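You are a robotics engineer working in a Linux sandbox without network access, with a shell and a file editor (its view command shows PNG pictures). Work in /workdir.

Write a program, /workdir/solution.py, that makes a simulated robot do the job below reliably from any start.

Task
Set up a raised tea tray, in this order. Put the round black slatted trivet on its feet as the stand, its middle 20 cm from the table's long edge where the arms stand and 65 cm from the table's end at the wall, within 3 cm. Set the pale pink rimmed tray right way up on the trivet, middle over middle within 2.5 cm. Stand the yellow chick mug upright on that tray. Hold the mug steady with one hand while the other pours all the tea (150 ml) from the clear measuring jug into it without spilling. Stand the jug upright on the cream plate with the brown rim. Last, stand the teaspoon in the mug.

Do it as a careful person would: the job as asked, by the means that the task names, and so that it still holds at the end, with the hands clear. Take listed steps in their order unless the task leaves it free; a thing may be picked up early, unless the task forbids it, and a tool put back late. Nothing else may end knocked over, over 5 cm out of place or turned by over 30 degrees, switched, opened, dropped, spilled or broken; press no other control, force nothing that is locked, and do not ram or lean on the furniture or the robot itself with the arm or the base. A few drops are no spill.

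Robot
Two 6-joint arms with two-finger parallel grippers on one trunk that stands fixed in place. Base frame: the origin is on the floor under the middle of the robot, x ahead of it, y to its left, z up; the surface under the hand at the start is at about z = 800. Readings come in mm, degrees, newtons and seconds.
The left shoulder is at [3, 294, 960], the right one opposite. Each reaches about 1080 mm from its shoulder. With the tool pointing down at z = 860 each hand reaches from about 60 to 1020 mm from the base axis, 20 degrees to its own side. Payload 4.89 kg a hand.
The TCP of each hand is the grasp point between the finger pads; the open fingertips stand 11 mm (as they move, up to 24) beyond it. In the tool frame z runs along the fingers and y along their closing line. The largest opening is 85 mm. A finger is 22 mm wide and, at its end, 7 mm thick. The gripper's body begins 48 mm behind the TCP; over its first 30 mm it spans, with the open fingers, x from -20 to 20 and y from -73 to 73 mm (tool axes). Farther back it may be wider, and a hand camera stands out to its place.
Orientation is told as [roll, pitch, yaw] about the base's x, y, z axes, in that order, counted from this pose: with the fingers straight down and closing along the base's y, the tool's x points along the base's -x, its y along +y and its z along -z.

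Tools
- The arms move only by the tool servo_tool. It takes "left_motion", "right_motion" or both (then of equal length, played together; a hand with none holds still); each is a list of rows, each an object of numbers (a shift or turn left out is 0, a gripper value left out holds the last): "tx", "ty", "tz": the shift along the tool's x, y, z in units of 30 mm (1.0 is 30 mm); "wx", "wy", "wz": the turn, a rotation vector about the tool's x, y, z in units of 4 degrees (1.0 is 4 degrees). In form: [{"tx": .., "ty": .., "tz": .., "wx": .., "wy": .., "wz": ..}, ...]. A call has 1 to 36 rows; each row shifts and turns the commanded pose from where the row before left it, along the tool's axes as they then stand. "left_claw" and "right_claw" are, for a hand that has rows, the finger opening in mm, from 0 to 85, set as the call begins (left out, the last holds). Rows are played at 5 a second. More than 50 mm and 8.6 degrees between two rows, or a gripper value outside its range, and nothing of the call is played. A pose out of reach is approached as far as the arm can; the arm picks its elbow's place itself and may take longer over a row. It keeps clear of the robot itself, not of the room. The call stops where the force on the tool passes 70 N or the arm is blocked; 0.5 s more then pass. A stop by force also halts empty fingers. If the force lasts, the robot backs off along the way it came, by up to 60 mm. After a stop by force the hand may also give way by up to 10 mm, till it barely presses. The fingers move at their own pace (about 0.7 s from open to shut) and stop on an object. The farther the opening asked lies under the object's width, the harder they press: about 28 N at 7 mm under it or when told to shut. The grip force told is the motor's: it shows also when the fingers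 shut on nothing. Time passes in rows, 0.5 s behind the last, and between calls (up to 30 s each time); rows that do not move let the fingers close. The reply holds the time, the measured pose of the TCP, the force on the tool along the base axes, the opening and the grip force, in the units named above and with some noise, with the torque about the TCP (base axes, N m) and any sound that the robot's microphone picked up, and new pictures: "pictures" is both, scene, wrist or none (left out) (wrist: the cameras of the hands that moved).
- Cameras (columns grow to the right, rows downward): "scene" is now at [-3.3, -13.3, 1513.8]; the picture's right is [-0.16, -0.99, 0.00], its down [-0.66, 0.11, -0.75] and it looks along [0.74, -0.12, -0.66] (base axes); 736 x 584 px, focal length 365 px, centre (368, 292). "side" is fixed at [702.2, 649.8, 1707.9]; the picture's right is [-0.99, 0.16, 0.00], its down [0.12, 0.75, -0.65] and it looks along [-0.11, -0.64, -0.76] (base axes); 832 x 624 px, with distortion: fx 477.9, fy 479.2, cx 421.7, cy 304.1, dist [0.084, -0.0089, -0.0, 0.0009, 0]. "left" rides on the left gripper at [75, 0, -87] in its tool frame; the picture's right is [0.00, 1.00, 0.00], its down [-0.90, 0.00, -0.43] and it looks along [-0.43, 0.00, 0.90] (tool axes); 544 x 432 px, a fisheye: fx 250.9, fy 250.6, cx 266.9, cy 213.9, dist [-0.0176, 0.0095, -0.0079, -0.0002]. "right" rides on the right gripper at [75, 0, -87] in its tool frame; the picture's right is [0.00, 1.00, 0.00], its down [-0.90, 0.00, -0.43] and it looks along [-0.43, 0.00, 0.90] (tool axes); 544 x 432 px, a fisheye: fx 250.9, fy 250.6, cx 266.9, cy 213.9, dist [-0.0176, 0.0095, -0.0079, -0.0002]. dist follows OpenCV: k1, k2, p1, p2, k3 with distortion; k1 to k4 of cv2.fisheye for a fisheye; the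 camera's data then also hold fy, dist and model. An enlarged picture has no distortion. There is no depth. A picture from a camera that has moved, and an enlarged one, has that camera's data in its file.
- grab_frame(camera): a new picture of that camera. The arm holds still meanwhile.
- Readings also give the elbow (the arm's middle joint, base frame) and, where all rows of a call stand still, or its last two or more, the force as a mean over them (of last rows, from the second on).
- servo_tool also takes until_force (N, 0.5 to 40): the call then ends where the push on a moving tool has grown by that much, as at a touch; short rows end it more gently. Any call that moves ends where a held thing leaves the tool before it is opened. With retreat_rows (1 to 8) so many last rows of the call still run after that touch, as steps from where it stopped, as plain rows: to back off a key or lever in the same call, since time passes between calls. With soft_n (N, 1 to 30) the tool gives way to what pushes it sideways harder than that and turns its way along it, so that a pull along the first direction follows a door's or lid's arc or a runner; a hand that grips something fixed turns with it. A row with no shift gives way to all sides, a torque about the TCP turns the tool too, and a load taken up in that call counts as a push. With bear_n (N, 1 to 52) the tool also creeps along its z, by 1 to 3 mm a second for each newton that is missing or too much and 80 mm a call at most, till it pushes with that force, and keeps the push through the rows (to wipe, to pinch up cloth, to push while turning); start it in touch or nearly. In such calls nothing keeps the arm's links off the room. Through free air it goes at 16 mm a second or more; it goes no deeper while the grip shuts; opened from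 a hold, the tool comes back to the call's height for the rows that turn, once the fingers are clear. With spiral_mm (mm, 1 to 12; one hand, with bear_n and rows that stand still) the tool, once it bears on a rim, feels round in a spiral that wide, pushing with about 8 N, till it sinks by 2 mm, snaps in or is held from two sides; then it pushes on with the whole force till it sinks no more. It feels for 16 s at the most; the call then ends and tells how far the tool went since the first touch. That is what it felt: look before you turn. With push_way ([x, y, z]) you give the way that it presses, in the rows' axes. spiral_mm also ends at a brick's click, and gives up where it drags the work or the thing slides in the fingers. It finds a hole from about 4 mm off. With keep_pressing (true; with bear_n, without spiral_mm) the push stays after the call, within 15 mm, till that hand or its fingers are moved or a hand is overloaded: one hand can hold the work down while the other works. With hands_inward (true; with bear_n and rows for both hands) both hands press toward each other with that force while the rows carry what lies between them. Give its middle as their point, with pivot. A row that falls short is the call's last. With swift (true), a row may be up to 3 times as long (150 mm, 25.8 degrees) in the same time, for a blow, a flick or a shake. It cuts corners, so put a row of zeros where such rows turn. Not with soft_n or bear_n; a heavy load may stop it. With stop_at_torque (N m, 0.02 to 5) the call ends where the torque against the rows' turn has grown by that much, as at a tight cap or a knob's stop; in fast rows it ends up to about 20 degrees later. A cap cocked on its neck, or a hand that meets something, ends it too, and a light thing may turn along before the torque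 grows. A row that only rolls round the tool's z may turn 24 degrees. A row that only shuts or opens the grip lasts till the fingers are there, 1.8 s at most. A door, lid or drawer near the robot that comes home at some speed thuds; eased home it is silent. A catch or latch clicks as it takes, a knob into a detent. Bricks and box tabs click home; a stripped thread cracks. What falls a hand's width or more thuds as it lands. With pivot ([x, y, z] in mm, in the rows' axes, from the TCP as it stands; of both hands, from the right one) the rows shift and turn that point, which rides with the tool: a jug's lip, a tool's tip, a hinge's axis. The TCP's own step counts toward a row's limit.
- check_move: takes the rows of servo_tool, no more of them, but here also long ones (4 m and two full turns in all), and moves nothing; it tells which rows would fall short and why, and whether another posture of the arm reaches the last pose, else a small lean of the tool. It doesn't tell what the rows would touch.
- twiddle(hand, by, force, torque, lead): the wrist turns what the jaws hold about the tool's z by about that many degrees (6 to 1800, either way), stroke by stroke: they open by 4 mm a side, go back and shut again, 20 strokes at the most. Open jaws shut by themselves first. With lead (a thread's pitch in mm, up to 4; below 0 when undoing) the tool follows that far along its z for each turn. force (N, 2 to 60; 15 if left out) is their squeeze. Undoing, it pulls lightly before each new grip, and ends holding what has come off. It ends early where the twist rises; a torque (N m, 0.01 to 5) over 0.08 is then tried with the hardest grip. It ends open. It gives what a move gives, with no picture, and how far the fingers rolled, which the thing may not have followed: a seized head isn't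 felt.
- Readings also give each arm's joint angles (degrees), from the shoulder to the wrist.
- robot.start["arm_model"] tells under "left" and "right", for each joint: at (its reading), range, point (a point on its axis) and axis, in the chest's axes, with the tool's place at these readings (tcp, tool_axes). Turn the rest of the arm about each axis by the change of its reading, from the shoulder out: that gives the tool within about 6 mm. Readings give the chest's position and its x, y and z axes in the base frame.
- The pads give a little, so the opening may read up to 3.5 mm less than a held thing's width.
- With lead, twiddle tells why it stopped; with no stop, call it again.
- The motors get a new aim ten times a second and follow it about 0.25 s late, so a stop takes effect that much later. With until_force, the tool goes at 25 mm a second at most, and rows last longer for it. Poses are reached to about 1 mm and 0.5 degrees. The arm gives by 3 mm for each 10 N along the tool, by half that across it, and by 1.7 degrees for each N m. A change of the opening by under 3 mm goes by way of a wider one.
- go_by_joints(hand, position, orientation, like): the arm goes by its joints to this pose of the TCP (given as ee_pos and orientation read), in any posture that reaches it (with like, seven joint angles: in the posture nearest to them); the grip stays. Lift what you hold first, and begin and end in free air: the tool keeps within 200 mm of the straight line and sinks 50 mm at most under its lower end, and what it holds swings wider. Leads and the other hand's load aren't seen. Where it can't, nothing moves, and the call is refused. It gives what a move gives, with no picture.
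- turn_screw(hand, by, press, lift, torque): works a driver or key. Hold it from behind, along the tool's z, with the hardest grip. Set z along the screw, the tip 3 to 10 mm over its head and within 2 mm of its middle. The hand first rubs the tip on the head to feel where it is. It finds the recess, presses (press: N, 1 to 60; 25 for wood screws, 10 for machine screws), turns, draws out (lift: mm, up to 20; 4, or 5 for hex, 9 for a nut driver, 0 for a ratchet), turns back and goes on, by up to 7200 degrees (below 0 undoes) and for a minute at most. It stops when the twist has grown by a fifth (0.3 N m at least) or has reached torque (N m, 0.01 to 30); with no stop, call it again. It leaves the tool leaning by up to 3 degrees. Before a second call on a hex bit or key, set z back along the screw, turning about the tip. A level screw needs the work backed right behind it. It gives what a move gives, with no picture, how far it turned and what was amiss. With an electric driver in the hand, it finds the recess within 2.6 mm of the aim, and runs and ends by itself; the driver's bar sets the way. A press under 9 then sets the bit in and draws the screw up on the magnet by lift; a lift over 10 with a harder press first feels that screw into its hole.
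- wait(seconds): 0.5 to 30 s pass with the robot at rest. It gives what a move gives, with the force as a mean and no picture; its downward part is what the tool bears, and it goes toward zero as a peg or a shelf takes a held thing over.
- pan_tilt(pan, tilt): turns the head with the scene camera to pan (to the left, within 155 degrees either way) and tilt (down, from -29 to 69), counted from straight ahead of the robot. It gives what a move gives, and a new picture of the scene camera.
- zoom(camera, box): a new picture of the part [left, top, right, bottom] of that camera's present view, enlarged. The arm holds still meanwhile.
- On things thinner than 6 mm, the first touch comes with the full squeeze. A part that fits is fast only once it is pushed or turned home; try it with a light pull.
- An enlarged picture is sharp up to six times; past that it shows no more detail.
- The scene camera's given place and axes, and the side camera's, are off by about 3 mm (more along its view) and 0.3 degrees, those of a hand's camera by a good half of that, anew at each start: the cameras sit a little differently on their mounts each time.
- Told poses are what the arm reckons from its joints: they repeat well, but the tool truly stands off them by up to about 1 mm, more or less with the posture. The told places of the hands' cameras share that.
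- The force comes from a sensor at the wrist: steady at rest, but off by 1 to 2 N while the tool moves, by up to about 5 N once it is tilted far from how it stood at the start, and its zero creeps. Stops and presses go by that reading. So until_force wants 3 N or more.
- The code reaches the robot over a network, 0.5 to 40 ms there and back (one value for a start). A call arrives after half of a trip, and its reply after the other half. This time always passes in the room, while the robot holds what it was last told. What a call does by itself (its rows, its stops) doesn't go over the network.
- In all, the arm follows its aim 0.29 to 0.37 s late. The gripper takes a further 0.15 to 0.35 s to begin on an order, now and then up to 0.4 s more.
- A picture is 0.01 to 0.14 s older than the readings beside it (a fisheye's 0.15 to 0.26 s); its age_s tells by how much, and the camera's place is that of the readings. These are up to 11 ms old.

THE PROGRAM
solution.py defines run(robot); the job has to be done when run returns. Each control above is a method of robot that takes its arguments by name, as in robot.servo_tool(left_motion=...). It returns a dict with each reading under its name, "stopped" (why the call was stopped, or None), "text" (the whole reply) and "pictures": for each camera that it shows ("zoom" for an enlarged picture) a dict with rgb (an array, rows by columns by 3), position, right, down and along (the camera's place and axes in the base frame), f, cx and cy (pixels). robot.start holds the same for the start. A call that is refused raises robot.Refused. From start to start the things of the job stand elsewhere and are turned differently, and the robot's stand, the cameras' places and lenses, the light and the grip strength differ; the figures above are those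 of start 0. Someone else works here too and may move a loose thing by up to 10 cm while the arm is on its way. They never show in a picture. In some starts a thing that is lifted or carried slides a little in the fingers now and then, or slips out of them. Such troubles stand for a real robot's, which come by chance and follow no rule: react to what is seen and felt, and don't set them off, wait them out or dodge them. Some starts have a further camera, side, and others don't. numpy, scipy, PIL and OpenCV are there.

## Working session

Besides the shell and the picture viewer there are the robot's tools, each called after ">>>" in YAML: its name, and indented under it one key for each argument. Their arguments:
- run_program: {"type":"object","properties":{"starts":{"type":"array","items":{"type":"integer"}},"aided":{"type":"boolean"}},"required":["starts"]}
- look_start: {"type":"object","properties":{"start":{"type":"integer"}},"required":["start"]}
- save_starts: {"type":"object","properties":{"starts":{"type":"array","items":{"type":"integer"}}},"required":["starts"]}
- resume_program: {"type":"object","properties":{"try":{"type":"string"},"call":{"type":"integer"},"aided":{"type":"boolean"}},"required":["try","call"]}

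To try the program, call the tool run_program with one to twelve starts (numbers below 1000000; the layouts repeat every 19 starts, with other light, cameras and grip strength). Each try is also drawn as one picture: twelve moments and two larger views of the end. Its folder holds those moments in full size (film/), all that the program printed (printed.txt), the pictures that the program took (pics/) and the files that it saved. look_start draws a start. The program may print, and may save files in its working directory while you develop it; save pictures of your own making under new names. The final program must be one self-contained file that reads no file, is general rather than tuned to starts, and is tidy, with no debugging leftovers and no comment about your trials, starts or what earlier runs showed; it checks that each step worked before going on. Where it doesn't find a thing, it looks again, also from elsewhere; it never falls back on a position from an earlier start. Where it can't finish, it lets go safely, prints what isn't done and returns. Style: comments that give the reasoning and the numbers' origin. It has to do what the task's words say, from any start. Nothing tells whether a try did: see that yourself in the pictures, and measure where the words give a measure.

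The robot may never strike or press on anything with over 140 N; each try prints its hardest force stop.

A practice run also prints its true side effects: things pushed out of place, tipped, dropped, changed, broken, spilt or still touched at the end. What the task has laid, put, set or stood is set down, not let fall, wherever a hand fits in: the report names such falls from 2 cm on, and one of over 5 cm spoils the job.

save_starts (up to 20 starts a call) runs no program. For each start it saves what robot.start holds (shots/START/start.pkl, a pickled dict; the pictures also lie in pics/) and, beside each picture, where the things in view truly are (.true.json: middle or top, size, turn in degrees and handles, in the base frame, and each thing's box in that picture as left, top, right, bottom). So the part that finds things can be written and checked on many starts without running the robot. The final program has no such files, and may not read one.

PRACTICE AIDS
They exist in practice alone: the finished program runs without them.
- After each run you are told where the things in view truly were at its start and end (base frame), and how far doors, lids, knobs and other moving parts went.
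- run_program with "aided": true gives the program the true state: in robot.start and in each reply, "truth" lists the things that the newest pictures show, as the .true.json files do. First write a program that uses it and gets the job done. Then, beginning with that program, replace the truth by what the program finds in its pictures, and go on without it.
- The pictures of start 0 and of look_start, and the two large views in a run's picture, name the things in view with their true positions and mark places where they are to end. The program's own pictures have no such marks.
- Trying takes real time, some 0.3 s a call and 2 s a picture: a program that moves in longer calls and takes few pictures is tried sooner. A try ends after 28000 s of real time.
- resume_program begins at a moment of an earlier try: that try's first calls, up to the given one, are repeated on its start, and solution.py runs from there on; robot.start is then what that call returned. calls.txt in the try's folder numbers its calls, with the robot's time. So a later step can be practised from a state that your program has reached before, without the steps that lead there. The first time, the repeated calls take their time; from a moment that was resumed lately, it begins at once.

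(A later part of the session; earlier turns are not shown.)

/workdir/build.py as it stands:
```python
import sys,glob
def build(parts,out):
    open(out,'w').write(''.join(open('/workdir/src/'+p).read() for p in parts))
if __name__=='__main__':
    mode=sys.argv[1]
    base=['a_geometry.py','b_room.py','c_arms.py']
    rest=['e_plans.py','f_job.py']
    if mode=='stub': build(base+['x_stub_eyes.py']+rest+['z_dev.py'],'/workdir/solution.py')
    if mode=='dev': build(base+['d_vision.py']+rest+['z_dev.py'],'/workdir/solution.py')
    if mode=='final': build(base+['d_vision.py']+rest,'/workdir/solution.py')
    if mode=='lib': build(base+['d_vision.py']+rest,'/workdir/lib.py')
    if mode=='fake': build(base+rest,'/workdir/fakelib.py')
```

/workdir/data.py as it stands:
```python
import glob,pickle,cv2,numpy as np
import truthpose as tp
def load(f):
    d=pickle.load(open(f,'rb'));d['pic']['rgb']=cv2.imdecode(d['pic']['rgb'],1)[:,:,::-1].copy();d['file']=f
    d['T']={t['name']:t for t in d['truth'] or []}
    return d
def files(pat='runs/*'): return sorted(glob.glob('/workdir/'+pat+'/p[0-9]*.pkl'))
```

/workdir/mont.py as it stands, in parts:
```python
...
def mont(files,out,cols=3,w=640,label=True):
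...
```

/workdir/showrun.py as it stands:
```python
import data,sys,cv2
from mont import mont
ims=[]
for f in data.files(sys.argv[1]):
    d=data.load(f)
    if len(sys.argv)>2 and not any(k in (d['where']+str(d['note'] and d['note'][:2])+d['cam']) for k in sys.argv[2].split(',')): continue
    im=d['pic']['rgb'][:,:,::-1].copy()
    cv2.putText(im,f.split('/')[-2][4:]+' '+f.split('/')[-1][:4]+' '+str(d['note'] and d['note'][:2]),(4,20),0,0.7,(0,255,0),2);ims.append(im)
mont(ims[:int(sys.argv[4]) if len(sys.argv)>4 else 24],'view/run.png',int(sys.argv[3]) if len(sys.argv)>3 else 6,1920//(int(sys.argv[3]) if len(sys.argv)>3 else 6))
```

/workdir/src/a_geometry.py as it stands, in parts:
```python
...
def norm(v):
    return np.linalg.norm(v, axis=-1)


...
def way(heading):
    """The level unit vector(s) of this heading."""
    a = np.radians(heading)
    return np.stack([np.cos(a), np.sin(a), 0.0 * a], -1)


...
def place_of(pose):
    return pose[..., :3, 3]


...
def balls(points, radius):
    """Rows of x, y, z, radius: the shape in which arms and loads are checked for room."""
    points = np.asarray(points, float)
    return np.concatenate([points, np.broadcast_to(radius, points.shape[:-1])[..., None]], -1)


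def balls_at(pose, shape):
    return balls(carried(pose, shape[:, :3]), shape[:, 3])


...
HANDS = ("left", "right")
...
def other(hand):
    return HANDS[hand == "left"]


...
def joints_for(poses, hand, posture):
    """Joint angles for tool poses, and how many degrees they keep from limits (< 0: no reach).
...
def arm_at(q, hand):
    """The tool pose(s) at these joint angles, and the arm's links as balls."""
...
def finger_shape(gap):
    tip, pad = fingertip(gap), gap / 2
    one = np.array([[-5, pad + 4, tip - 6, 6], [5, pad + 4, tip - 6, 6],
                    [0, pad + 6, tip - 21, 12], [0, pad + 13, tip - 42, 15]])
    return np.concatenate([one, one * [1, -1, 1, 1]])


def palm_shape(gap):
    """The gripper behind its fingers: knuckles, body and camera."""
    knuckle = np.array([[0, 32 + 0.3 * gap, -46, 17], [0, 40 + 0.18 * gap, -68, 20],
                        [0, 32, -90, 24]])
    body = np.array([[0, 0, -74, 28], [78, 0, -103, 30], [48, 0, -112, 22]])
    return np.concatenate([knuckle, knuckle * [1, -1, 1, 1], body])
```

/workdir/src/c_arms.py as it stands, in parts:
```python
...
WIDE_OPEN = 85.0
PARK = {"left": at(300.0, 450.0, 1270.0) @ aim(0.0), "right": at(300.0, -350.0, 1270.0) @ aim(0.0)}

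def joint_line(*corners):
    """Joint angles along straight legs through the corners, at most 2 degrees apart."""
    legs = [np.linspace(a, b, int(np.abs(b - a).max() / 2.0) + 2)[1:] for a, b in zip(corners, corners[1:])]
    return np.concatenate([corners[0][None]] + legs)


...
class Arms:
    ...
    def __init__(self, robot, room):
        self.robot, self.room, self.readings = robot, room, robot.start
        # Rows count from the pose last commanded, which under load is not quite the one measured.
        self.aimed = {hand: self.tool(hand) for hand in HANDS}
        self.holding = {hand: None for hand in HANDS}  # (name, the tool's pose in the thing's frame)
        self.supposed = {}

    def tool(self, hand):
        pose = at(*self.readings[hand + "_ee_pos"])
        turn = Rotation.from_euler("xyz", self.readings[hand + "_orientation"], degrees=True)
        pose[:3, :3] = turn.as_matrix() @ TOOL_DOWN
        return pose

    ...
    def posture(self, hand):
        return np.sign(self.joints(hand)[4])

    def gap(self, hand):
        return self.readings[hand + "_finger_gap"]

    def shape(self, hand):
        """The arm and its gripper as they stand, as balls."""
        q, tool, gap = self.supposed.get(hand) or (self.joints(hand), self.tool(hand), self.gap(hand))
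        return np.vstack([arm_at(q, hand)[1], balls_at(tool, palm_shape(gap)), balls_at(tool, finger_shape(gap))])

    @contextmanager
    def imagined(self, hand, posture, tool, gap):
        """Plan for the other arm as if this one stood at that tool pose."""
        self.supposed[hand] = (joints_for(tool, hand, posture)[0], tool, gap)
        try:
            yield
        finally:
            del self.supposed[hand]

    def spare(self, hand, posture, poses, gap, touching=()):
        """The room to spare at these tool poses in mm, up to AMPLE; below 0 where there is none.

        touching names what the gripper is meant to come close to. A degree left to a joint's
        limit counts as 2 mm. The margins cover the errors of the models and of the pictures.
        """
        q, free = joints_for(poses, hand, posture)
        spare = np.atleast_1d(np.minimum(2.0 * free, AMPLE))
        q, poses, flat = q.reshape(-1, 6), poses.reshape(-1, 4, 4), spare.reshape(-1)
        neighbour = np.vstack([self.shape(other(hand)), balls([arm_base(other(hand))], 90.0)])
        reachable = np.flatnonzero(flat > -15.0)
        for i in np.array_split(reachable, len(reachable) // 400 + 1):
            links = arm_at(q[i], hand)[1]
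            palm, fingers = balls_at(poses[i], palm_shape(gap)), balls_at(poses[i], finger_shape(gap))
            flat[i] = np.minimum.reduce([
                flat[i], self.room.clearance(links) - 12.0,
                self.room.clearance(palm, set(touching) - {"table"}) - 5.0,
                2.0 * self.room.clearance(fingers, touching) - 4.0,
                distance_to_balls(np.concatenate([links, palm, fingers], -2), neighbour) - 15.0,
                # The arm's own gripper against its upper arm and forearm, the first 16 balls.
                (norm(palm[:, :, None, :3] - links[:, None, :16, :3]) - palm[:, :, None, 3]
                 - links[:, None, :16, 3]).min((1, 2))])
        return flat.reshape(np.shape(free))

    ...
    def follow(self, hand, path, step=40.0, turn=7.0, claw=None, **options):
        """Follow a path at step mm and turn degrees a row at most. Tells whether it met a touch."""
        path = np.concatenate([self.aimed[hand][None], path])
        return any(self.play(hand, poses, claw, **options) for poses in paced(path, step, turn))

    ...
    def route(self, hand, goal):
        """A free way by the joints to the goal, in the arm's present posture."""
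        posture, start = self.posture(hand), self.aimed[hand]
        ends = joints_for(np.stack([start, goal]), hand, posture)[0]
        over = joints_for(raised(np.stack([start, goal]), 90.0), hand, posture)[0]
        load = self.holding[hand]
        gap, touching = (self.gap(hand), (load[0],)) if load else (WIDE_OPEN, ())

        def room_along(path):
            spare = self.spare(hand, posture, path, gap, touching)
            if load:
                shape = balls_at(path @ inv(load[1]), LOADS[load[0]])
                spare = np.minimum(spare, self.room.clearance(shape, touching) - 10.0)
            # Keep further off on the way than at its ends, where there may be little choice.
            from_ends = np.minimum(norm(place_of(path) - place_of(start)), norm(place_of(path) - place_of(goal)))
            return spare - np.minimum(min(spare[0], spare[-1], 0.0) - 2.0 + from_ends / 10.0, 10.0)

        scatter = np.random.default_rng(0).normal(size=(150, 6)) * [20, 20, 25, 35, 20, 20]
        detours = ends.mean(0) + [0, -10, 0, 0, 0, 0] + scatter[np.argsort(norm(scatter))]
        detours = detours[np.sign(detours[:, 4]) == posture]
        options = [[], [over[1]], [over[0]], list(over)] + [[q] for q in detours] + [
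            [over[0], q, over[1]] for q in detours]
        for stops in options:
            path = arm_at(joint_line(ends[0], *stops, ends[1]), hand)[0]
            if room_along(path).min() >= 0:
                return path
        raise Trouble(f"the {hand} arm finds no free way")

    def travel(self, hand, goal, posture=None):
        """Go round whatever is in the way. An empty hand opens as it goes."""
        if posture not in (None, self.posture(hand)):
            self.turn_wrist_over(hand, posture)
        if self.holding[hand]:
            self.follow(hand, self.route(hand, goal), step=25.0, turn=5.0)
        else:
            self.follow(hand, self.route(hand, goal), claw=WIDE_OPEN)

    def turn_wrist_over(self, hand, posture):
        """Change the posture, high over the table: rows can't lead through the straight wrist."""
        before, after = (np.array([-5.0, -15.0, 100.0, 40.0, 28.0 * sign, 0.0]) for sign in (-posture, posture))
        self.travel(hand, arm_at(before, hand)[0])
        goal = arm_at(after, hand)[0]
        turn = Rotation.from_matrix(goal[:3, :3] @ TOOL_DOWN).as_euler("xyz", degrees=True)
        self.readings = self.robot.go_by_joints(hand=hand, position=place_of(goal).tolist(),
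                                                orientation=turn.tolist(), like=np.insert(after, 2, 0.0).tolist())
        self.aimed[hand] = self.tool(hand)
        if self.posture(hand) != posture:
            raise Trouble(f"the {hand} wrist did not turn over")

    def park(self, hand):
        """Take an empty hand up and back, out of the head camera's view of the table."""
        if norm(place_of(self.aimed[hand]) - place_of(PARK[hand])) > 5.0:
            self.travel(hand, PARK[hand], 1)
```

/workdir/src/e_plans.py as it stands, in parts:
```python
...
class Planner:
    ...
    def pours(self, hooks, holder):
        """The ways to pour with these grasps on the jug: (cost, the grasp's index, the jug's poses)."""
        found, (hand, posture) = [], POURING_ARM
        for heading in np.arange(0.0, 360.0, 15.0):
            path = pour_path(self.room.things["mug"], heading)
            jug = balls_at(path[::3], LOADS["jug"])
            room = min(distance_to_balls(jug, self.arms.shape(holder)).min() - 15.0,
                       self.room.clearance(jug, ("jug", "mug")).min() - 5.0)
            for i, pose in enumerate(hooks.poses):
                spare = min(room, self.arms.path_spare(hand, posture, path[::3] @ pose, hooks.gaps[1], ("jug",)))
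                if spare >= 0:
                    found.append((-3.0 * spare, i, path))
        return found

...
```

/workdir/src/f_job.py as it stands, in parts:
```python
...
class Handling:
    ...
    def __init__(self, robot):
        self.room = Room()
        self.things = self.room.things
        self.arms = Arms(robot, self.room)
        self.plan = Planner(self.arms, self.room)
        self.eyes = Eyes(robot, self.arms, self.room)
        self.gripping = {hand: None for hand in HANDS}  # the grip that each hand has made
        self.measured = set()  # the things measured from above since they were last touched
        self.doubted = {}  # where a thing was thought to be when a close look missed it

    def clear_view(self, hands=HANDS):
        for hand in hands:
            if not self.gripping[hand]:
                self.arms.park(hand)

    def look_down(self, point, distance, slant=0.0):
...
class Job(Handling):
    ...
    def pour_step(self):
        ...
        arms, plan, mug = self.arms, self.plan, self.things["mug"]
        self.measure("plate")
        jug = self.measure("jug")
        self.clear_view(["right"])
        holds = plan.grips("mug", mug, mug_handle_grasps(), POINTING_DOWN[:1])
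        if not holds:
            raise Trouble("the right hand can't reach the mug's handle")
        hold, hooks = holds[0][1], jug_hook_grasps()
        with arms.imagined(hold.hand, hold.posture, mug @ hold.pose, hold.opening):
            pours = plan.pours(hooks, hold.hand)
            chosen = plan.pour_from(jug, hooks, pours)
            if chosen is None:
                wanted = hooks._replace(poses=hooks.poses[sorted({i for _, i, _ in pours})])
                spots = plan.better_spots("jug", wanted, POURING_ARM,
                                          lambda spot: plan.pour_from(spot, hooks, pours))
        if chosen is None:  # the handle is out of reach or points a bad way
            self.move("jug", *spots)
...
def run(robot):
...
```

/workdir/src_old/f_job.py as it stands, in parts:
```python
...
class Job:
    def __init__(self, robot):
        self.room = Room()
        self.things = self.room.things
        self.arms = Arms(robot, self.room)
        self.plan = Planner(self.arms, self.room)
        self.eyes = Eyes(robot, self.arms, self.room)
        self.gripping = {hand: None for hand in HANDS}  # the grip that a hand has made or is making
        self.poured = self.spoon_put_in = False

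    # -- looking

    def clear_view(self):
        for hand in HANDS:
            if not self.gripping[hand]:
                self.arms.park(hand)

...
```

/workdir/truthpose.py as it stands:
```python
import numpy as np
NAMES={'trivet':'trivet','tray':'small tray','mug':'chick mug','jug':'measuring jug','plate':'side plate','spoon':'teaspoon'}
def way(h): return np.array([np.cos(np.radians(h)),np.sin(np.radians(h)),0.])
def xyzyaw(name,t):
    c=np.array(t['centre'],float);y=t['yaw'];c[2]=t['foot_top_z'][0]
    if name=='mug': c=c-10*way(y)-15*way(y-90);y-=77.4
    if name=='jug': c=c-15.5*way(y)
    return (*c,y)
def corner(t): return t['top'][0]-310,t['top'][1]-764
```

```bash
cd /workdir; python - <<'EOF'
import re
def sub(f,a,b):
    s=open(f).read(); assert s.count(a)==1,(f,a,s.count(a)); open(f,'w').write(s.replace(a,b))
A='src/c_arms.py'
sub(A,'''        self.holding = {hand: None for hand in HANDS}  # (name, the tool's pose in the thing's frame)
''','''        self.gripping = {hand: None for hand in HANDS}  # the grip that a hand has made
        self.holding = {hand: None for hand in HANDS}  # (name, the tool's pose in the thing's frame)
''')
s=open(A).read()
i=s.index('    def shape(self'); j=s.index('    def spare(self')
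s=s[:i]+'''    def shape(self, hand):
        """The arm and its gripper as they stand, as balls."""
        return arm_shape(hand, self.posture(hand), self.tool(hand), self.gap(hand))

    def planned_shape(self, hand):
        """The arm as it will stand while the other one works: parked, unless it grips something."""
        if hand in self.supposed:
            return self.supposed[hand]
        return self.shape(hand) if self.gripping[hand] else arm_shape(hand, 1, PARK[hand], WIDE_OPEN)

    @contextmanager
    def imagined(self, hand, shape):
        """Plan for the other arm as if this one stood like that."""
        self.supposed[hand] = shape
        try:
            yield
        finally:
            del self.supposed[hand]

'''+s[j:]
s=s.replace('neighbour = np.vstack([self.shape(other(hand)), balls','neighbour = np.vstack([self.planned_shape(other(hand)), balls')
s=s.replace('''        for stops in options:
            path = arm_at(joint_line(ends[0], *stops, ends[1]), hand)[0]
            if room_along(path).min() >= 0:
                return path
''','''        with self.imagined(other(hand), self.shape(other(hand))):
            for stops in options:
                path = arm_at(joint_line(ends[0], *stops, ends[1]), hand)[0]
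                if room_along(path).min() >= 0:
                    return path
''')
s=s.replace('''        """Go round whatever is in the way. An empty hand opens as it goes."""
''','''        """Go round whatever is in the way, the other hand parked. An empty hand opens as it goes."""
        if goal is not PARK[hand]:
            self.park(other(hand))
''')
s=s.replace("self.travel(hand, arm_at(before, hand)[0])","self.follow(hand, self.route(hand, arm_at(before, hand)[0]), claw=WIDE_OPEN)")
i=s.index('    def park(self')
s=s[:i]+'''    def park(self, *hands):
        """Take the hands that are free up and back, out of the head camera's view of the table."""
        for hand in hands:
            if not self.gripping[hand] and norm(place_of(self.aimed[hand]) - place_of(PARK[hand])) > 5.0:
                self.travel(hand, PARK[hand], 1)
'''
s=s.replace('''def joint_line(''','''def arm_shape(hand, posture, tool, gap):
    links = arm_at(joints_for(tool, hand, posture)[0], hand)[1]
    return np.vstack([links, balls_at(tool, palm_shape(gap)), balls_at(tool, finger_shape(gap))])


def joint_line(''')
open(A,'w').write(s)
sub('src/e_plans.py','self.arms.shape(holder)','self.arms.planned_shape(holder)')
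J='src/f_job.py'
s=open(J).read()
s=s.replace('''        self.gripping = {hand: None for hand in HANDS}  # the grip that each hand has made
''','''        self.gripping = self.arms.gripping
''')
s=s.replace('''    def clear_view(self, hands=HANDS):
        for hand in hands:
            if not self.gripping[hand]:
                self.arms.park(hand)
''','''    def clear_view(self):
        self.arms.park(*HANDS)
''')
s=re.sub(r' *self\.clear_view\(\[.*\]\)\n','',s)
s=s.replace('with arms.imagined(hold.hand, hold.posture, mug @ hold.pose, hold.opening):','with arms.imagined(hold.hand, arm_shape(hold.hand, hold.posture, mug @ hold.pose, hold.opening)):')
open(J,'w').write(s)
EOF
python build.py fake; python build.py dev; python build.py lib; (python fake.py 0 10 > f1.txt 2>&1 & python fake.py 10 19 > f2.txt 2>&1; wait); cat f1.txt f2.txt | grep -v '^lost' | grep -v 'All steps'
```

```text
0 robot 352s calls 117 cpu 4.8 tray:r14 mug:r20 jug:l20 mug:r50 jug:l74 spoon:r0 spoon:r50
1 robot 344s calls 117 cpu 5.1 tray:r14 mug:r0 jug:r20 mug:r50 jug:l74 spoon:r19 spoon:r40
2 robot 319s calls 104 cpu 4.6 tray:r14 mug:r0 jug:l20 mug:r50 jug:l90 spoon:r40
3 robot 330s calls 106 cpu 5.3 tray:l17 mug:r29 jug:l4 mug:r50 jug:l90 spoon:r29
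4 robot 314s calls 104 cpu 6.3 tray:l14 mug:r40 jug:l4 mug:r50 jug:l90 spoon:r40
5 robot 291s calls 93 cpu 2.7 tray:r14 mug:r0 mug:r50 jug:l74 spoon:r29
6 robot 312s calls 107 cpu 5.6 tray:l17 mug:r40 jug:l4 mug:r50 jug:l74 spoon:l40
7 robot 339s calls 117 cpu 7.9 tray:r14 mug:r10 jug:r4 mug:r50 jug:l74 spoon:r0 spoon:r40
8 robot 341s calls 117 cpu 5.7 tray:l14 mug:r40 jug:r10 mug:r50 jug:l74 spoon:r19 spoon:r29
9 robot 289s calls 92 cpu 2.7 tray:l17 mug:r20 mug:r50 jug:l74 spoon:r29
10 robot 351s calls 117 cpu 5.9 tray:r14 mug:r10 jug:l20 mug:r50 jug:l74 spoon:r0 spoon:r29
11 robot 345s calls 118 cpu 7.3 tray:r24 mug:r19 jug:l4 mug:r50 jug:l90 spoon:r0 spoon:r29
12 robot 342s calls 117 cpu 5.3 tray:r14 mug:r19 jug:r10 mug:r50 jug:l74 spoon:r19 spoon:r29
13 robot 316s calls 104 cpu 6.2 tray:r14 mug:r10 jug:l4 mug:r50 jug:l90 spoon:r40
14 robot 358s calls 119 cpu 8.1 tray:r14 mug:r0 jug:r20 mug:r50 jug:l74 spoon:r0 spoon:r29
Trying to stand the jug on the plate: no grip takes the jug to its place.
15 robot 353s calls 125 cpu 7.0 tray:r14 mug:r29 jug:l4 mug:r50 jug:l90 jug:l4 spoon:r0 spoon:r29
16 robot 356s calls 118 cpu 5.2 tray:l14 mug:r30 jug:r10 mug:r50 jug:l74 spoon:r19 spoon:r29
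17 robot 331s calls 105 cpu 7.2 tray:r14 mug:r10 jug:l10 mug:r50 jug:l90 spoon:r50
18 robot 338s calls 114 cpu 5.8 tray:r14 mug:r0 jug:r30 mug:r50 jug:l74 spoon:r19 spoon:r50
```

>>> run_program:
  starts: [2,7,12]
  aided: true

```text
start 2: the program ran to its end; ended at 401 s after 177 calls; force stops 0; side effects: none; picture: runs/015_start2/film.png
truly, at the start (base frame, mm): trivet middle [621.0, 10.0, 809.0], turned -128.0 degrees; back table top [790.0, 84.0, 800.0], turned 90.0 degrees; small tray middle [553.0, -410.0, 810.0], turned 90.0 degrees; chick mug middle [896.0, -426.0, 857.0], turned 62.0 degrees; measuring jug middle [922.0, -30.0, 872.0], turned -59.0 degrees; side plate middle [893.0, 262.0, 809.0], turned -88.0 degrees; teaspoon middle [757.0, -244.0, 807.0], turned -29.0 degrees
truly, at the end (base frame, mm): trivet middle [641.0, -28.0, 809.0], turned -129.0 degrees; back table top [790.0, 84.0, 800.0], turned 90.0 degrees; small tray middle [645.0, -26.0, 828.0], turned 90.0 degrees; chick mug middle [652.0, -34.0, 878.0], turned -25.0 degrees; measuring jug middle [896.0, 270.0, 877.0], turned 76.0 degrees; side plate middle [893.0, 262.0, 809.0], turned -88.0 degrees; teaspoon middle [646.0, -3.0, 891.0], turned -45.0 degrees
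truly, parts that move: lamp head turns from -30 (shut) to 50 (open) degrees: -0.4 at the start, -0.4 to -0.4 on the way, -0.4 at the end; lamp button slides from 0 (shut) to 2 (open) mm: -0 at the start, -0 to -0 on the way, -0 at the end; thermometer button slides from 0 (shut) to 2 (open) mm: -0 at the start, -0 to -0 on the way, -0 at the end
lost 1.7999999999999998
Trying to stand the spoon in the mug: the right arm stopped: stopped in row 1 (right hand): the held thing left the tool; the commanded pose is now the measured one.
All steps are done.
calls 177 clock 401.1 cpu 37.1

start 7: the program ran to its end; ended at 446 s after 192 calls; force stops 0; side effects: none; picture: runs/015_start7/film.png
truly, at the start (base frame, mm): trivet middle [530.0, 152.0, 809.0], turned 103.0 degrees; back table top [690.0, 84.0, 800.0], turned 90.0 degrees; small tray middle [531.0, -295.0, 810.0], turned 90.0 degrees; chick mug middle [767.0, -490.0, 857.0], turned -169.0 degrees; measuring jug middle [872.0, -18.0, 872.0], turned 113.0 degrees; side plate middle [777.0, 328.0, 809.0], turned 91.0 degrees; teaspoon middle [761.0, -312.0, 807.0], turned -168.0 degrees
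truly, at the end (base frame, mm): trivet middle [574.0, -28.0, 809.0], turned 102.0 degrees; back table top [690.0, 84.0, 800.0], turned 90.0 degrees; small tray middle [570.0, -28.0, 828.0], turned 90.0 degrees; chick mug middle [573.0, -50.0, 878.0], turned -21.0 degrees; measuring jug middle [776.0, 338.0, 877.0], turned 92.0 degrees; side plate middle [777.0, 328.0, 809.0], turned 91.0 degrees; teaspoon middle [572.0, -17.0, 891.0], turned -94.0 degrees
truly, parts that move: lamp head turns from -30 (shut) to 50 (open) degrees: -0.4 at the start, -0.4 to -0.4 on the way, -0.4 at the end; lamp button slides from 0 (shut) to 2 (open) mm: -0 at the start, -0 to -0 on the way, -0 at the end; thermometer button slides from 0 (shut) to 2 (open) mm: -0 at the start, -0 to -0 on the way, -0 at the end
Trying to put the trivet in its place: the trivet is no longer seen where it was.
lost 1.9999999999999998
All steps are done.
calls 192 clock 445.7 cpu 41.1

start 12: the program ran to its end; ended at 426 s after 188 calls; force stops 0; side effects: none; picture: runs/015_start12/film.png
truly, at the start (base frame, mm): trivet middle [518.0, 154.0, 809.0], turned -80.0 degrees; back table top [740.0, 134.0, 800.0], turned 90.0 degrees; small tray middle [712.0, -259.0, 810.0], turned 90.0 degrees; chick mug middle [957.0, -369.0, 857.0], turned -14.0 degrees; measuring jug middle [887.0, -7.0, 872.0], turned -20.0 degrees; side plate middle [856.0, 269.0, 809.0], turned 24.0 degrees; teaspoon middle [957.0, -161.0, 807.0], turned 156.0 degrees; lamp head middle [952.0, -452.0, 1135.0], turned to -0.4 degrees (shut -30.0, open 50.0)
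truly, at the end (base frame, mm): trivet middle [631.0, 22.0, 809.0], turned -82.0 degrees; back table top [740.0, 134.0, 800.0], turned 90.0 degrees; small tray middle [632.0, 22.0, 828.0], turned 90.0 degrees; chick mug middle [637.0, 9.0, 878.0], turned -19.0 degrees; measuring jug middle [862.0, 281.0, 877.0], turned 78.0 degrees; side plate middle [856.0, 269.0, 809.0], turned 24.0 degrees; teaspoon middle [646.0, 27.0, 891.0], turned -177.0 degrees
truly, parts that move: lamp head turns from -30 (shut) to 50 (open) degrees: -0.4 at the start, -0.4 to -0.4 on the way, -0.4 at the end; lamp button slides from 0 (shut) to 2 (open) mm: -0 at the start, -0 to -0 on the way, -0 at the end; thermometer button slides from 0 (shut) to 2 (open) mm: -0 at the start, -0 to -0 on the way, -0 at the end
Trying to put the trivet in its place: the trivet is no longer seen where it was.
lost 1.5999999999999996
All steps are done.
calls 188 clock 425.9 cpu 37.4
```

```bash
cd /workdir; for s in 2 7 12; do echo == $s; grep -A0 '##' runs/015_start$s/log.txt | grep -v 'locate.*None' | cut -c1-170; done | head -230
```

```text
== 2
      ## corner [480.0, -682.0, 800.0] 0.00 goal [680.0, -32.0, 800.0]
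--
      ## locate plate 0.84 at [891.5, 261.5, 800.0] yaw 0.0 err 1.6 mm 88.0 deg
      ## locate plate 0.86 at [892.5, 261.5, 800.0] yaw 0.0 err 0.7 mm 88.0 deg
      ## locate trivet 0.63 at [622.2, 9.2, 800.0] yaw 0.0 err 1.4 mm 128.0 deg
      ## locate trivet 0.57 at [622.8, 8.9, 800.0] yaw 0.0 err 2.1 mm 128.0 deg
      ## locate tray 0.68 at [552.5, -410.8, 800.0] yaw -90.2 err 0.9 mm 179.8 deg
      ## locate tray 0.47 at [553.1, -412.0, 800.0] yaw -89.8 err 2.0 mm -179.8 deg
      ## locate mug 0.45 at [878.6, -430.8, 800.0] yaw -11.2 err 3.0 mm 4.2 deg
      ## locate mug 0.47 at [879.1, -431.0, 800.0] yaw -12.5 err 3.4 mm 2.9 deg
      ## locate jug 0.35 at [916.3, -17.9, 800.0] yaw -158.1 err 2.5 mm -99.1 deg
      ## locate jug 0.33 at [917.2, -20.9, 800.0] yaw 28.8 err 5.3 mm 87.8 deg
      ## locate spoon 0.58 at [757.3, -242.8, 800.0] yaw -31.1 err 1.2 mm -2.1 deg
      ## locate spoon 0.59 at [758.2, -246.4, 800.0] yaw -28.5 err 2.7 mm 0.5 deg
--
      ## corner [442.0, -678.0, 800.0] 0.00 goal [642.0, -28.0, 800.0]
--
      ## locate trivet 0.65 at [622.8, 9.6, 800.0] yaw 0.0 err 1.9 mm 128.0 deg
--
      ## recheck trivet [0.52 0.  ] True False known at [622.8, 9.6, 800.0] yaw 0.0 err 1.9 mm 128.0 deg
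--
      ## recheck trivet [0.5 0. ] True False known at [622.8, 9.6, 800.0] yaw 0.0 err 1.9 mm 128.0 deg
--
      ## recheck trivet [0.45 0.  ] True False known at [622.8, 9.6, 800.0] yaw 0.0 err 1.9 mm 128.0 deg
--
      ## locate trivet 0.64 at [642.6, -26.7, 800.0] yaw 0.0 err 2.1 mm 129.0 deg
--
      ## locate tray 0.70 at [554.4, -411.1, 800.0] yaw -89.8 err 1.7 mm -179.8 deg
--
      ## recheck tray [0.6  0.34] True False known at [554.4, -411.1, 800.0] yaw -89.8 err 1.7 mm -179.8 deg
--
      ## recheck tray [0.56 0.36] True False known at [554.4, -411.1, 800.0] yaw -89.8 err 1.7 mm -179.8 deg
--
      ## recheck tray [0.44 0.38] True False known at [554.4, -411.1, 800.0] yaw -89.8 err 1.7 mm -179.8 deg
--
      ## slid tray 0.40 shift [2.5, -0.0, 13.4] turn [-0.0, 0.0, 0.0] supposed at [554.2, -411.4, 816.9] yaw -89.6 err 2.5 mm -179.6 deg
--
      ## slid tray 0.40 shift [2.5, -0.0, 15.0] turn [-0.0, -0.8, 0.0] supposed at [642.8, -27.5, 842.7] yaw -89.7 err 2.8 mm -179.7 deg
      ## recheck trivet [0.05 0.2 ] False False known at [642.6, -26.7, 800.0] yaw 0.0 err 2.1 mm 129.0 deg
--
      ## locate tray 0.72 at [646.7, -24.6, 818.0] yaw 89.8 err 2.2 mm -0.2 deg
--
      ## locate mug 0.60 at [879.1, -427.5, 800.0] yaw -15.6 err 1.1 mm -0.2 deg
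--
      ## recheck mug [0.45 0.  ] True False known at [879.1, -427.5, 800.0] yaw -15.6 err 1.1 mm -0.2 deg
--
      ## recheck mug [0.45 0.  ] True False known at [879.1, -427.5, 800.0] yaw -15.6 err 1.1 mm -0.2 deg
--
      ## recheck mug [0.42 0.16] True False known at [879.1, -427.5, 800.0] yaw -15.6 err 1.1 mm -0.2 deg
--
      ## slid mug 0.33 shift [-8.1, 0.0, 6.9] turn [0.0, 4.7, 0.0] supposed at [879.9, -427.3, 816.7] yaw -15.4 err 2.3 mm -3.0 deg
--
      ## slid mug 0.24 shift [-0.0, -0.0, 11.6] turn [0.0, 4.2, -0.0] supposed at [647.2, -23.7, 845.9] yaw -99.8 err 3.5 mm 1.6 deg
      ## recheck tray [0.56 0.  ] True False known at [646.7, -24.6, 818.0] yaw 89.8 err 2.2 mm -0.2 deg
--
      ## locate mug 0.59 at [649.4, -18.4, 821.0] yaw -103.1 err 2.3 mm -0.7 deg
--
      ## locate plate 0.85 at [892.5, 261.0, 800.0] yaw 0.0 err 1.1 mm 88.0 deg
--
      ## locate jug 0.64 at [911.7, -17.4, 800.0] yaw -58.7 err 2.5 mm 0.3 deg
--
      ## recheck jug [0.32 0.15] True False known at [911.7, -17.4, 800.0] yaw -58.7 err 2.5 mm 0.3 deg
--
      ## recheck jug [0.34 0.17] True False known at [911.7, -17.4, 800.0] yaw -58.7 err 2.5 mm 0.3 deg
--
      ## recheck jug [0.34 0.21] True False known at [911.7, -17.4, 800.0] yaw -58.7 err 2.5 mm 0.3 deg
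--
      ## slid jug 0.29 shift [-8.4, 0.0, 10.6] turn [-0.0, 3.1, -0.0] supposed at [910.8, -20.4, 818.3] yaw -59.1 err 3.6 mm -3.1 deg
--
      ## slid jug 0.27 shift [9.4, -0.0, 19.4] turn [-0.0, 1.2, -0.0] supposed at [851.5, -20.1, 824.4] yaw 59.8 err 1.8 mm -3.2 deg
--
      ## locate jug 0.60 at [852.0, -19.4, 800.0] yaw 63.8 err 2.6 mm 0.8 deg
--
      ## recheck mug [0.55 0.28] True False known at [649.4, -18.4, 821.0] yaw -103.1 err 2.3 mm -0.7 deg
--
      ## recheck mug [0.55 0.25] True False known at [649.4, -18.4, 821.0] yaw -103.1 err 2.3 mm -0.7 deg
--
      ## recheck mug [0.49 0.25] True False known at [649.4, -18.4, 821.0] yaw -103.1 err 2.3 mm -0.7 deg
--
      ## recheck jug [0.31 0.17] True False known at [852.0, -19.4, 800.0] yaw 63.8 err 2.6 mm 0.8 deg
--
      ## recheck jug [0.31 0.16] True False known at [852.0, -19.4, 800.0] yaw 63.8 err 2.6 mm 0.8 deg
--
      ## recheck jug [0.27 0.14] True False known at [852.0, -19.4, 800.0] yaw 63.8 err 2.4 mm 0.8 deg
--
      ## slid jug 0.24 shift [-7.2, 0.0, 1.2] turn [-0.0, 0.0, -0.0] supposed at [854.4, -20.1, 818.4] yaw 63.8 err 1.9 mm 0.8 deg
--
      ## slid jug 0.22 shift [-6.9, -0.0, 4.7] turn [-0.0, -1.3, -0.0] supposed at [730.8, 119.7, 872.1] yaw 60.1 err 1.3 mm 1.1 deg
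--
      ## slid jug 0.23 shift [-7.5, -0.0, 2.5] turn [0.0, 1.9, -0.0] supposed at [732.6, 117.0, 874.8] yaw 60.4 err 1.7 mm 1.4 deg
--
      ## slid jug 0.19 shift [-12.8, -0.0, -10.6] turn [-0.0, 16.9, 0.0] supposed at [894.4, 258.0, 833.8] yaw 75.0 err 2.7 mm 1.0 deg
      ## recheck plate [0.23 0.  ] False False known at [892.5, 261.0, 800.0] yaw 0.0 err 1.1 mm 88.0 deg
--
      ## locate mug 0.59 at [649.3, -14.2, 821.0] yaw -103.1 err 1.0 mm 0.3 deg
--
      ## locate jug 0.55 at [892.8, 252.6, 805.0] yaw 76.2 err 2.5 mm 0.2 deg
--
      ## locate spoon 0.67 at [759.7, -243.6, 800.0] yaw -27.8 err 2.7 mm 1.2 deg
--
      ## recheck spoon [0.65 0.29] True False known at [759.7, -243.6, 800.0] yaw -27.8 err 2.7 mm 1.2 deg
--
      ## recheck spoon [0.62 0.26] True False known at [759.7, -243.6, 800.0] yaw -27.8 err 2.7 mm 1.2 deg
--
      ## recheck spoon [0.61 0.24] True False known at [759.7, -243.6, 800.0] yaw -27.8 err 2.7 mm 1.2 deg
--
      ## slid spoon 0.49 shift [2.5, 0.0, 4.4] turn [0.0, -1.9, 0.0] supposed at [758.1, -243.9, 817.8] yaw -27.9 err 1.1 mm 1.1 deg
--
      ## locate spoon 0.67 at [748.7, -242.6, 800.0] yaw -25.2 err 1.8 mm -1.2 deg
--
      ## recheck spoon [0.6  0.26] True False known at [748.7, -242.6, 800.0] yaw -25.2 err 1.8 mm -1.2 deg
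--
      ## recheck spoon [0.58 0.27] True False known at [748.7, -242.6, 800.0] yaw -25.2 err 1.8 mm -1.2 deg
--
      ## recheck spoon [0.58 0.24] True False known at [748.7, -242.6, 800.0] yaw -25.2 err 1.8 mm -1.2 deg
--
      ## slid spoon 0.42 shift [19.4, 0.0, -16.9] turn [-0.0, -12.5, 0.0] supposed at [748.7, -242.5, 817.7] yaw -25.0 err 0.9 mm -2.0 deg
--
      ## slid spoon 0.35 shift [11.2, 0.0, -4.1] turn [0.0, 20.6, -0.0] supposed at [646.3, -2.2, 1030.3] yaw -74.5 err 9.2 mm -34.5 deg
      ## recheck mug [0.51 0.17] True False known at [649.3, -14.2, 821.0] yaw -103.1 err 1.0 mm 0.3 deg
--
      ## slid spoon 0.07 shift [16.6, 0.0, -5.3] turn [-0.0, -12.2, 0.0] supposed at [646.9, -3.0, 891.5] yaw -74.5 err 9.5 mm -33.5 deg
== 7
      ## corner [377.7, -675.9, 800.0] -0.25 goal [580.5, -26.8, 800.0]
--
      ## locate plate 0.59 at [776.9, 332.7, 800.0] yaw 0.0 err 4.7 mm -91.0 deg
      ## locate plate 0.79 at [771.7, 330.1, 800.0] yaw 0.0 err 5.7 mm -91.0 deg
      ## locate trivet 0.62 at [530.1, 156.7, 800.0] yaw 0.0 err 4.7 mm -103.0 deg
      ## locate trivet 0.62 at [526.9, 154.2, 800.0] yaw 0.0 err 3.8 mm -103.0 deg
      ## locate tray 0.63 at [534.5, -291.1, 800.0] yaw -90.0 err 5.2 mm -180.0 deg
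      ## locate tray 0.64 at [527.6, -291.1, 800.0] yaw -90.4 err 5.2 mm 179.6 deg
      ## locate mug 0.53 at [786.2, -505.3, 800.0] yaw 113.8 err 7.0 mm 0.1 deg
      ## locate mug 0.45 at [779.7, -507.7, 800.0] yaw 110.0 err 4.9 mm -3.6 deg
      ## locate jug 0.36 at [879.0, -26.7, 800.0] yaw 46.9 err 5.7 mm -66.1 deg
      ## locate jug 0.31 at [875.0, -33.0, 800.0] yaw 110.0 err 3.1 mm -3.0 deg
      ## locate spoon 0.44 at [744.7, -315.3, 800.0] yaw -163.9 err 16.6 mm 4.1 deg
      ## locate spoon 0.53 at [763.1, -308.0, 800.0] yaw -164.6 err 4.5 mm 3.4 deg
--
      ## corner [379.7, -681.9, 800.0] 0.50 goal [574.0, -30.2, 800.0]
--
      ## locate trivet 0.63 at [531.0, 146.7, 800.0] yaw 0.0 err 5.4 mm -103.0 deg
--
      ## recheck trivet [0.37 0.  ] True False known at [531.0, 146.7, 800.0] yaw 0.0 err 5.4 mm -103.0 deg
--
      ## recheck trivet [0.28 0.19] True False known at [531.0, 146.7, 800.0] yaw 0.0 err 5.4 mm -103.0 deg
--
      ## recheck trivet [0.24 0.  ] False False known at [531.0, 146.7, 800.0] yaw 0.0 err 5.4 mm -103.0 deg
--
      ## locate trivet 0.63 at [527.2, 150.8, 800.0] yaw 0.0 err 3.1 mm -103.0 deg
--
      ## locate trivet 0.63 at [571.2, -28.9, 800.0] yaw 0.0 err 2.9 mm -102.0 deg
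--
      ## locate tray 0.73 at [528.8, -294.8, 800.0] yaw 89.8 err 2.2 mm -0.2 deg
--
      ## recheck tray [0.65 0.42] True False known at [528.8, -294.8, 800.0] yaw 89.8 err 2.2 mm -0.2 deg
--
      ## recheck tray [0.58 0.42] True False known at [528.8, -294.8, 800.0] yaw 89.8 err 2.2 mm -0.2 deg
--
      ## recheck tray [0.41 0.36] True False known at [528.8, -294.8, 800.0] yaw 89.8 err 2.2 mm -0.2 deg
--
      ## slid tray 0.41 shift [2.8, 0.0, 12.2] turn [-0.0, -0.0, 0.0] supposed at [528.8, -295.1, 817.8] yaw 89.9 err 0.9 mm -0.1 deg
--
      ## slid tray 0.40 shift [4.4, -0.0, 13.1] turn [0.0, 0.0, -0.0] supposed at [570.9, -28.3, 842.8] yaw 90.4 err 0.9 mm 0.4 deg
      ## recheck trivet [0.06 0.18] False False known at [571.2, -28.9, 800.0] yaw 0.0 err 2.9 mm -102.0 deg
--
      ## locate tray 0.73 at [567.5, -27.4, 818.0] yaw -89.8 err 2.6 mm -179.8 deg
--
      ## locate mug 0.59 at [781.8, -504.1, 800.0] yaw 113.1 err 2.5 mm -0.5 deg
--
      ## recheck mug [0.55 0.  ] True False known at [781.8, -504.1, 800.0] yaw 113.1 err 2.5 mm -0.5 deg
--
      ## recheck mug [0.53 0.  ] True False known at [781.8, -504.1, 800.0] yaw 113.1 err 2.5 mm -0.5 deg
--
      ## recheck mug [0.5 0. ] True False known at [781.8, -504.1, 800.0] yaw 113.1 err 2.5 mm -0.5 deg
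--
      ## slid mug 0.40 shift [-5.9, 0.0, 6.3] turn [0.0, 2.6, -0.0] supposed at [782.9, -503.6, 817.5] yaw 113.4 err 3.3 mm -0.2 deg
--
      ## slid mug 0.34 shift [-9.4, -0.0, 8.7] turn [0.0, 6.8, -0.0] supposed at [566.7, -27.2, 845.9] yaw -99.9 err 4.9 mm -0.5 deg
      ## recheck tray [0.53 0.23] True False known at [567.5, -27.4, 818.0] yaw -89.8 err 2.6 mm -179.8 deg
--
      ## locate mug 0.57 at [569.1, -33.2, 821.0] yaw -98.8 err 1.8 mm -0.3 deg
--
      ## locate plate 0.85 at [775.2, 325.6, 800.0] yaw 0.0 err 3.0 mm -91.0 deg
--
      ## locate jug 0.61 at [878.0, -30.7, 800.0] yaw 112.5 err 1.5 mm -0.5 deg
--
      ## recheck jug [0.38 0.17] True False known at [878.0, -30.7, 800.0] yaw 112.5 err 1.5 mm -0.5 deg
--
      ## recheck jug [0.36 0.  ] True False known at [878.0, -30.7, 800.0] yaw 112.5 err 1.5 mm -0.5 deg
--
      ## recheck jug [0.35 0.  ] True False known at [878.0, -30.7, 800.0] yaw 112.5 err 1.5 mm -0.5 deg
--
      ## slid jug 0.30 shift [-11.9, 0.0, 3.1] turn [-0.0, 5.0, -0.0] supposed at [877.5, -30.1, 817.4] yaw 112.5 err 1.6 mm -1.5 deg
--
      ## slid jug 0.31 shift [3.7, 0.0, 2.2] turn [-0.0, -1.9, 0.0] supposed at [817.0, 29.6, 823.7] yaw 90.2 err 1.5 mm -1.8 deg
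--
      ## locate jug 0.62 at [813.6, 29.3, 800.0] yaw 91.9 err 1.9 mm -0.1 deg
--
      ## recheck mug [0.55 0.28] True False known at [569.1, -33.2, 821.0] yaw -98.8 err 1.8 mm -0.3 deg
--
      ## recheck mug [0.54 0.35] True False known at [569.1, -33.2, 821.0] yaw -98.8 err 1.8 mm -0.3 deg
--
      ## recheck mug [0.51 0.23] True False known at [569.1, -33.2, 821.0] yaw -98.8 err 1.8 mm -0.3 deg
--
      ## recheck jug [0.32 0.19] True False known at [813.6, 29.3, 800.0] yaw 91.9 err 1.9 mm -0.1 deg
--
      ## recheck jug [0.3  0.18] True False known at [813.6, 29.3, 800.0] yaw 91.9 err 1.9 mm -0.1 deg
--
      ## recheck jug [0.24 0.2 ] True False known at [813.6, 29.3, 800.0] yaw 91.9 err 1.9 mm -0.1 deg
--
      ## slid jug 0.19 shift [-2.2, 0.0, 6.2] turn [0.0, -4.4, 0.0] supposed at [813.2, 29.4, 817.0] yaw 92.1 err 1.8 mm 0.1 deg
--
      ## slid jug 0.24 shift [-2.5, 0.0, 5.0] turn [-0.0, -2.5, 0.0] supposed at [610.5, 121.3, 871.2] yaw 75.1 err 2.3 mm 0.1 deg
--
      ## slid jug 0.24 shift [-3.8, 0.0, 4.1] turn [0.0, 0.0, -0.0] supposed at [612.1, 118.8, 874.2] yaw 75.4 err 1.9 mm 0.4 deg
--
      ## slid jug 0.22 shift [16.2, -0.0, -7.8] turn [-0.0, -7.5, 0.0] supposed at [775.3, 323.8, 832.0] yaw 90.2 err 1.1 mm 0.2 deg
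      ## recheck plate [0.24 0.  ] False False known at [775.2, 325.6, 800.0] yaw 0.0 err 3.0 mm -91.0 deg
--
      ## locate mug 0.59 at [570.4, -31.4, 821.0] yaw -98.8 err 1.3 mm -0.3 deg
--
      ## locate jug 0.53 at [774.3, 319.4, 805.0] yaw 91.9 err 3.8 mm -0.1 deg
--
      ## locate spoon 0.59 at [758.6, -314.6, 800.0] yaw -167.3 err 3.5 mm 0.7 deg
--
      ## recheck spoon [0.66 0.36] True False known at [758.6, -314.6, 800.0] yaw -167.3 err 3.5 mm 0.7 deg
--
      ## recheck spoon [0.63 0.32] True False known at [758.6, -314.6, 800.0] yaw -167.3 err 3.5 mm 0.7 deg
--
```

View /workdir/runs/015_start2/film.png

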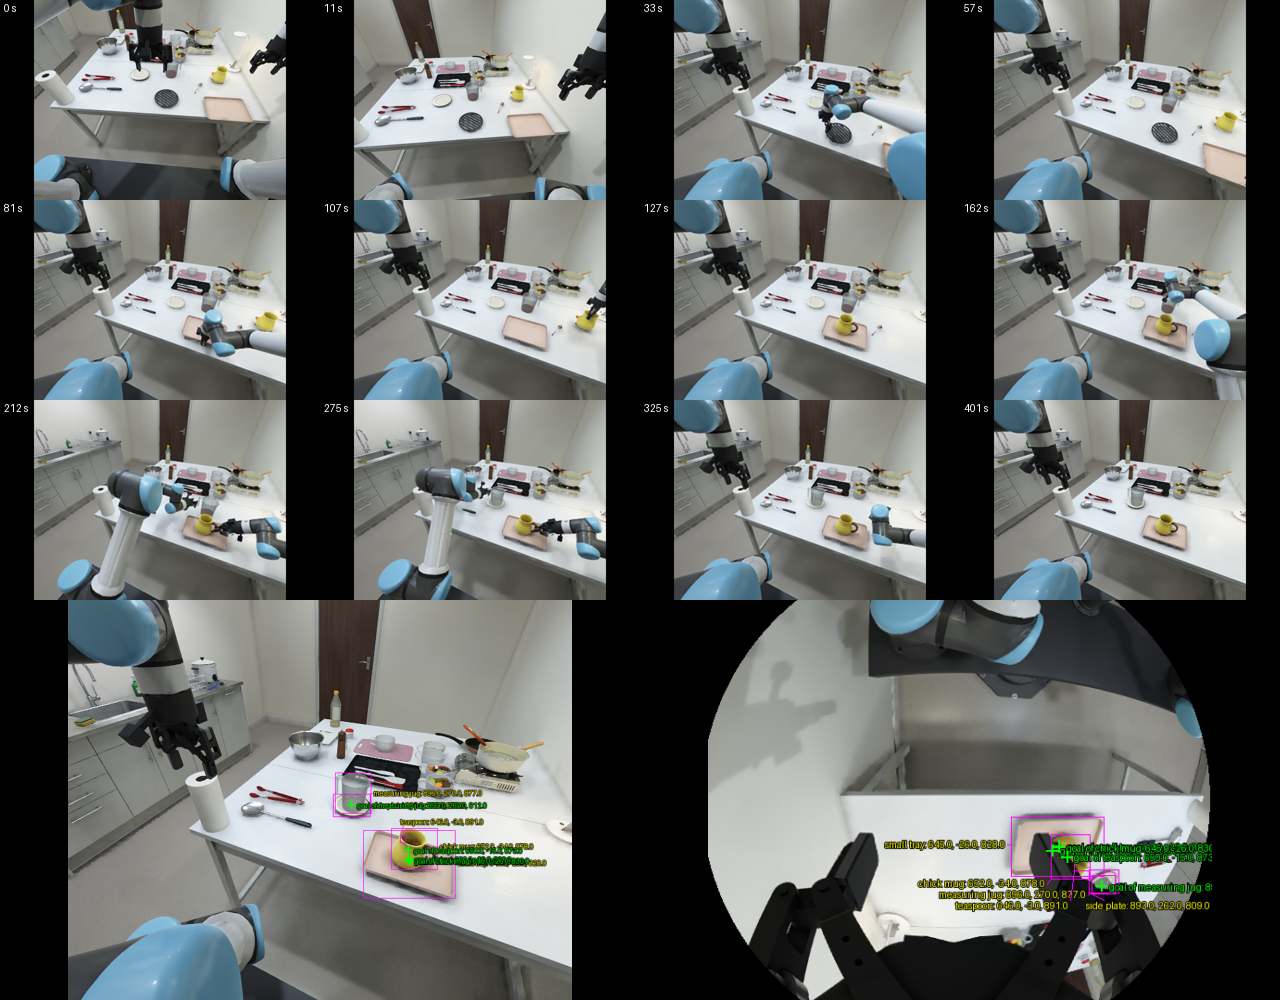

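```bash
cd /workdir; cat mont.py; python showrun.py runs/015_start* find_table 4 2>&1 | tail -3; python - <<'EOF'
import data,cv2,numpy as np
from mont import mont
ims=[]
for f in data.files('runs/015*'):
    d=data.load(f)
    if 'find_table>look_down' in d['where']: ims.append(d['pic']['rgb'][:,:,::-1].copy()); print(f,d['pic']['position'])
mont(ims,'view/run.png',3,640)
EOF
```

```text
import sys,cv2,numpy as np
def mont(files,out,cols=3,w=640,label=True):
    ims=[]
    for f in files:
        im=cv2.imread(f) if isinstance(f,str) else f
        h=int(w*0.79)
        s=min(w/im.shape[1],h/im.shape[0])
        im=cv2.resize(im,None,fx=s,fy=s,interpolation=cv2.INTER_AREA if s<1 else cv2.INTER_CUBIC)
        c=np.zeros((h,w,3),np.uint8); c[:min(h,im.shape[0]),:min(w,im.shape[1])]=im[:h,:w]
        if label and isinstance(f,str): cv2.putText(c,f.split('/')[-1][:-4],(4,h-6),0,0.5,(0,255,0),1)
        ims.append(c)
    while len(ims)%cols: ims.append(np.zeros_like(ims[0]))
    cv2.imwrite(out,np.vstack([np.hstack(ims[i:i+cols]) for i in range(0,len(ims),cols)]))
if __name__=='__main__':
    mont(sys.argv[4:],sys.argv[1],int(sys.argv[2]),int(sys.argv[3]))
    mont(ims[:int(sys.argv[4]) if len(sys.argv)>4 else 24],'view/run.png',int(sys.argv[3]) if len(sys.argv)>3 else 6,1920//(int(sys.argv[3]) if len(sys.argv)>3 else 6))
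              ~~~^^^^^^^^^^^^^
ValueError: invalid literal for int() with base 10: 'find_table'
/workdir/runs/015_start12/p011_right.pkl [ 553.8 -513.2 1172.4]
/workdir/runs/015_start2/p011_right.pkl [ 650.1 -584.1 1172.8]
/workdir/runs/015_start7/p011_right.pkl [ 546.6 -577.7 1172.6]
```

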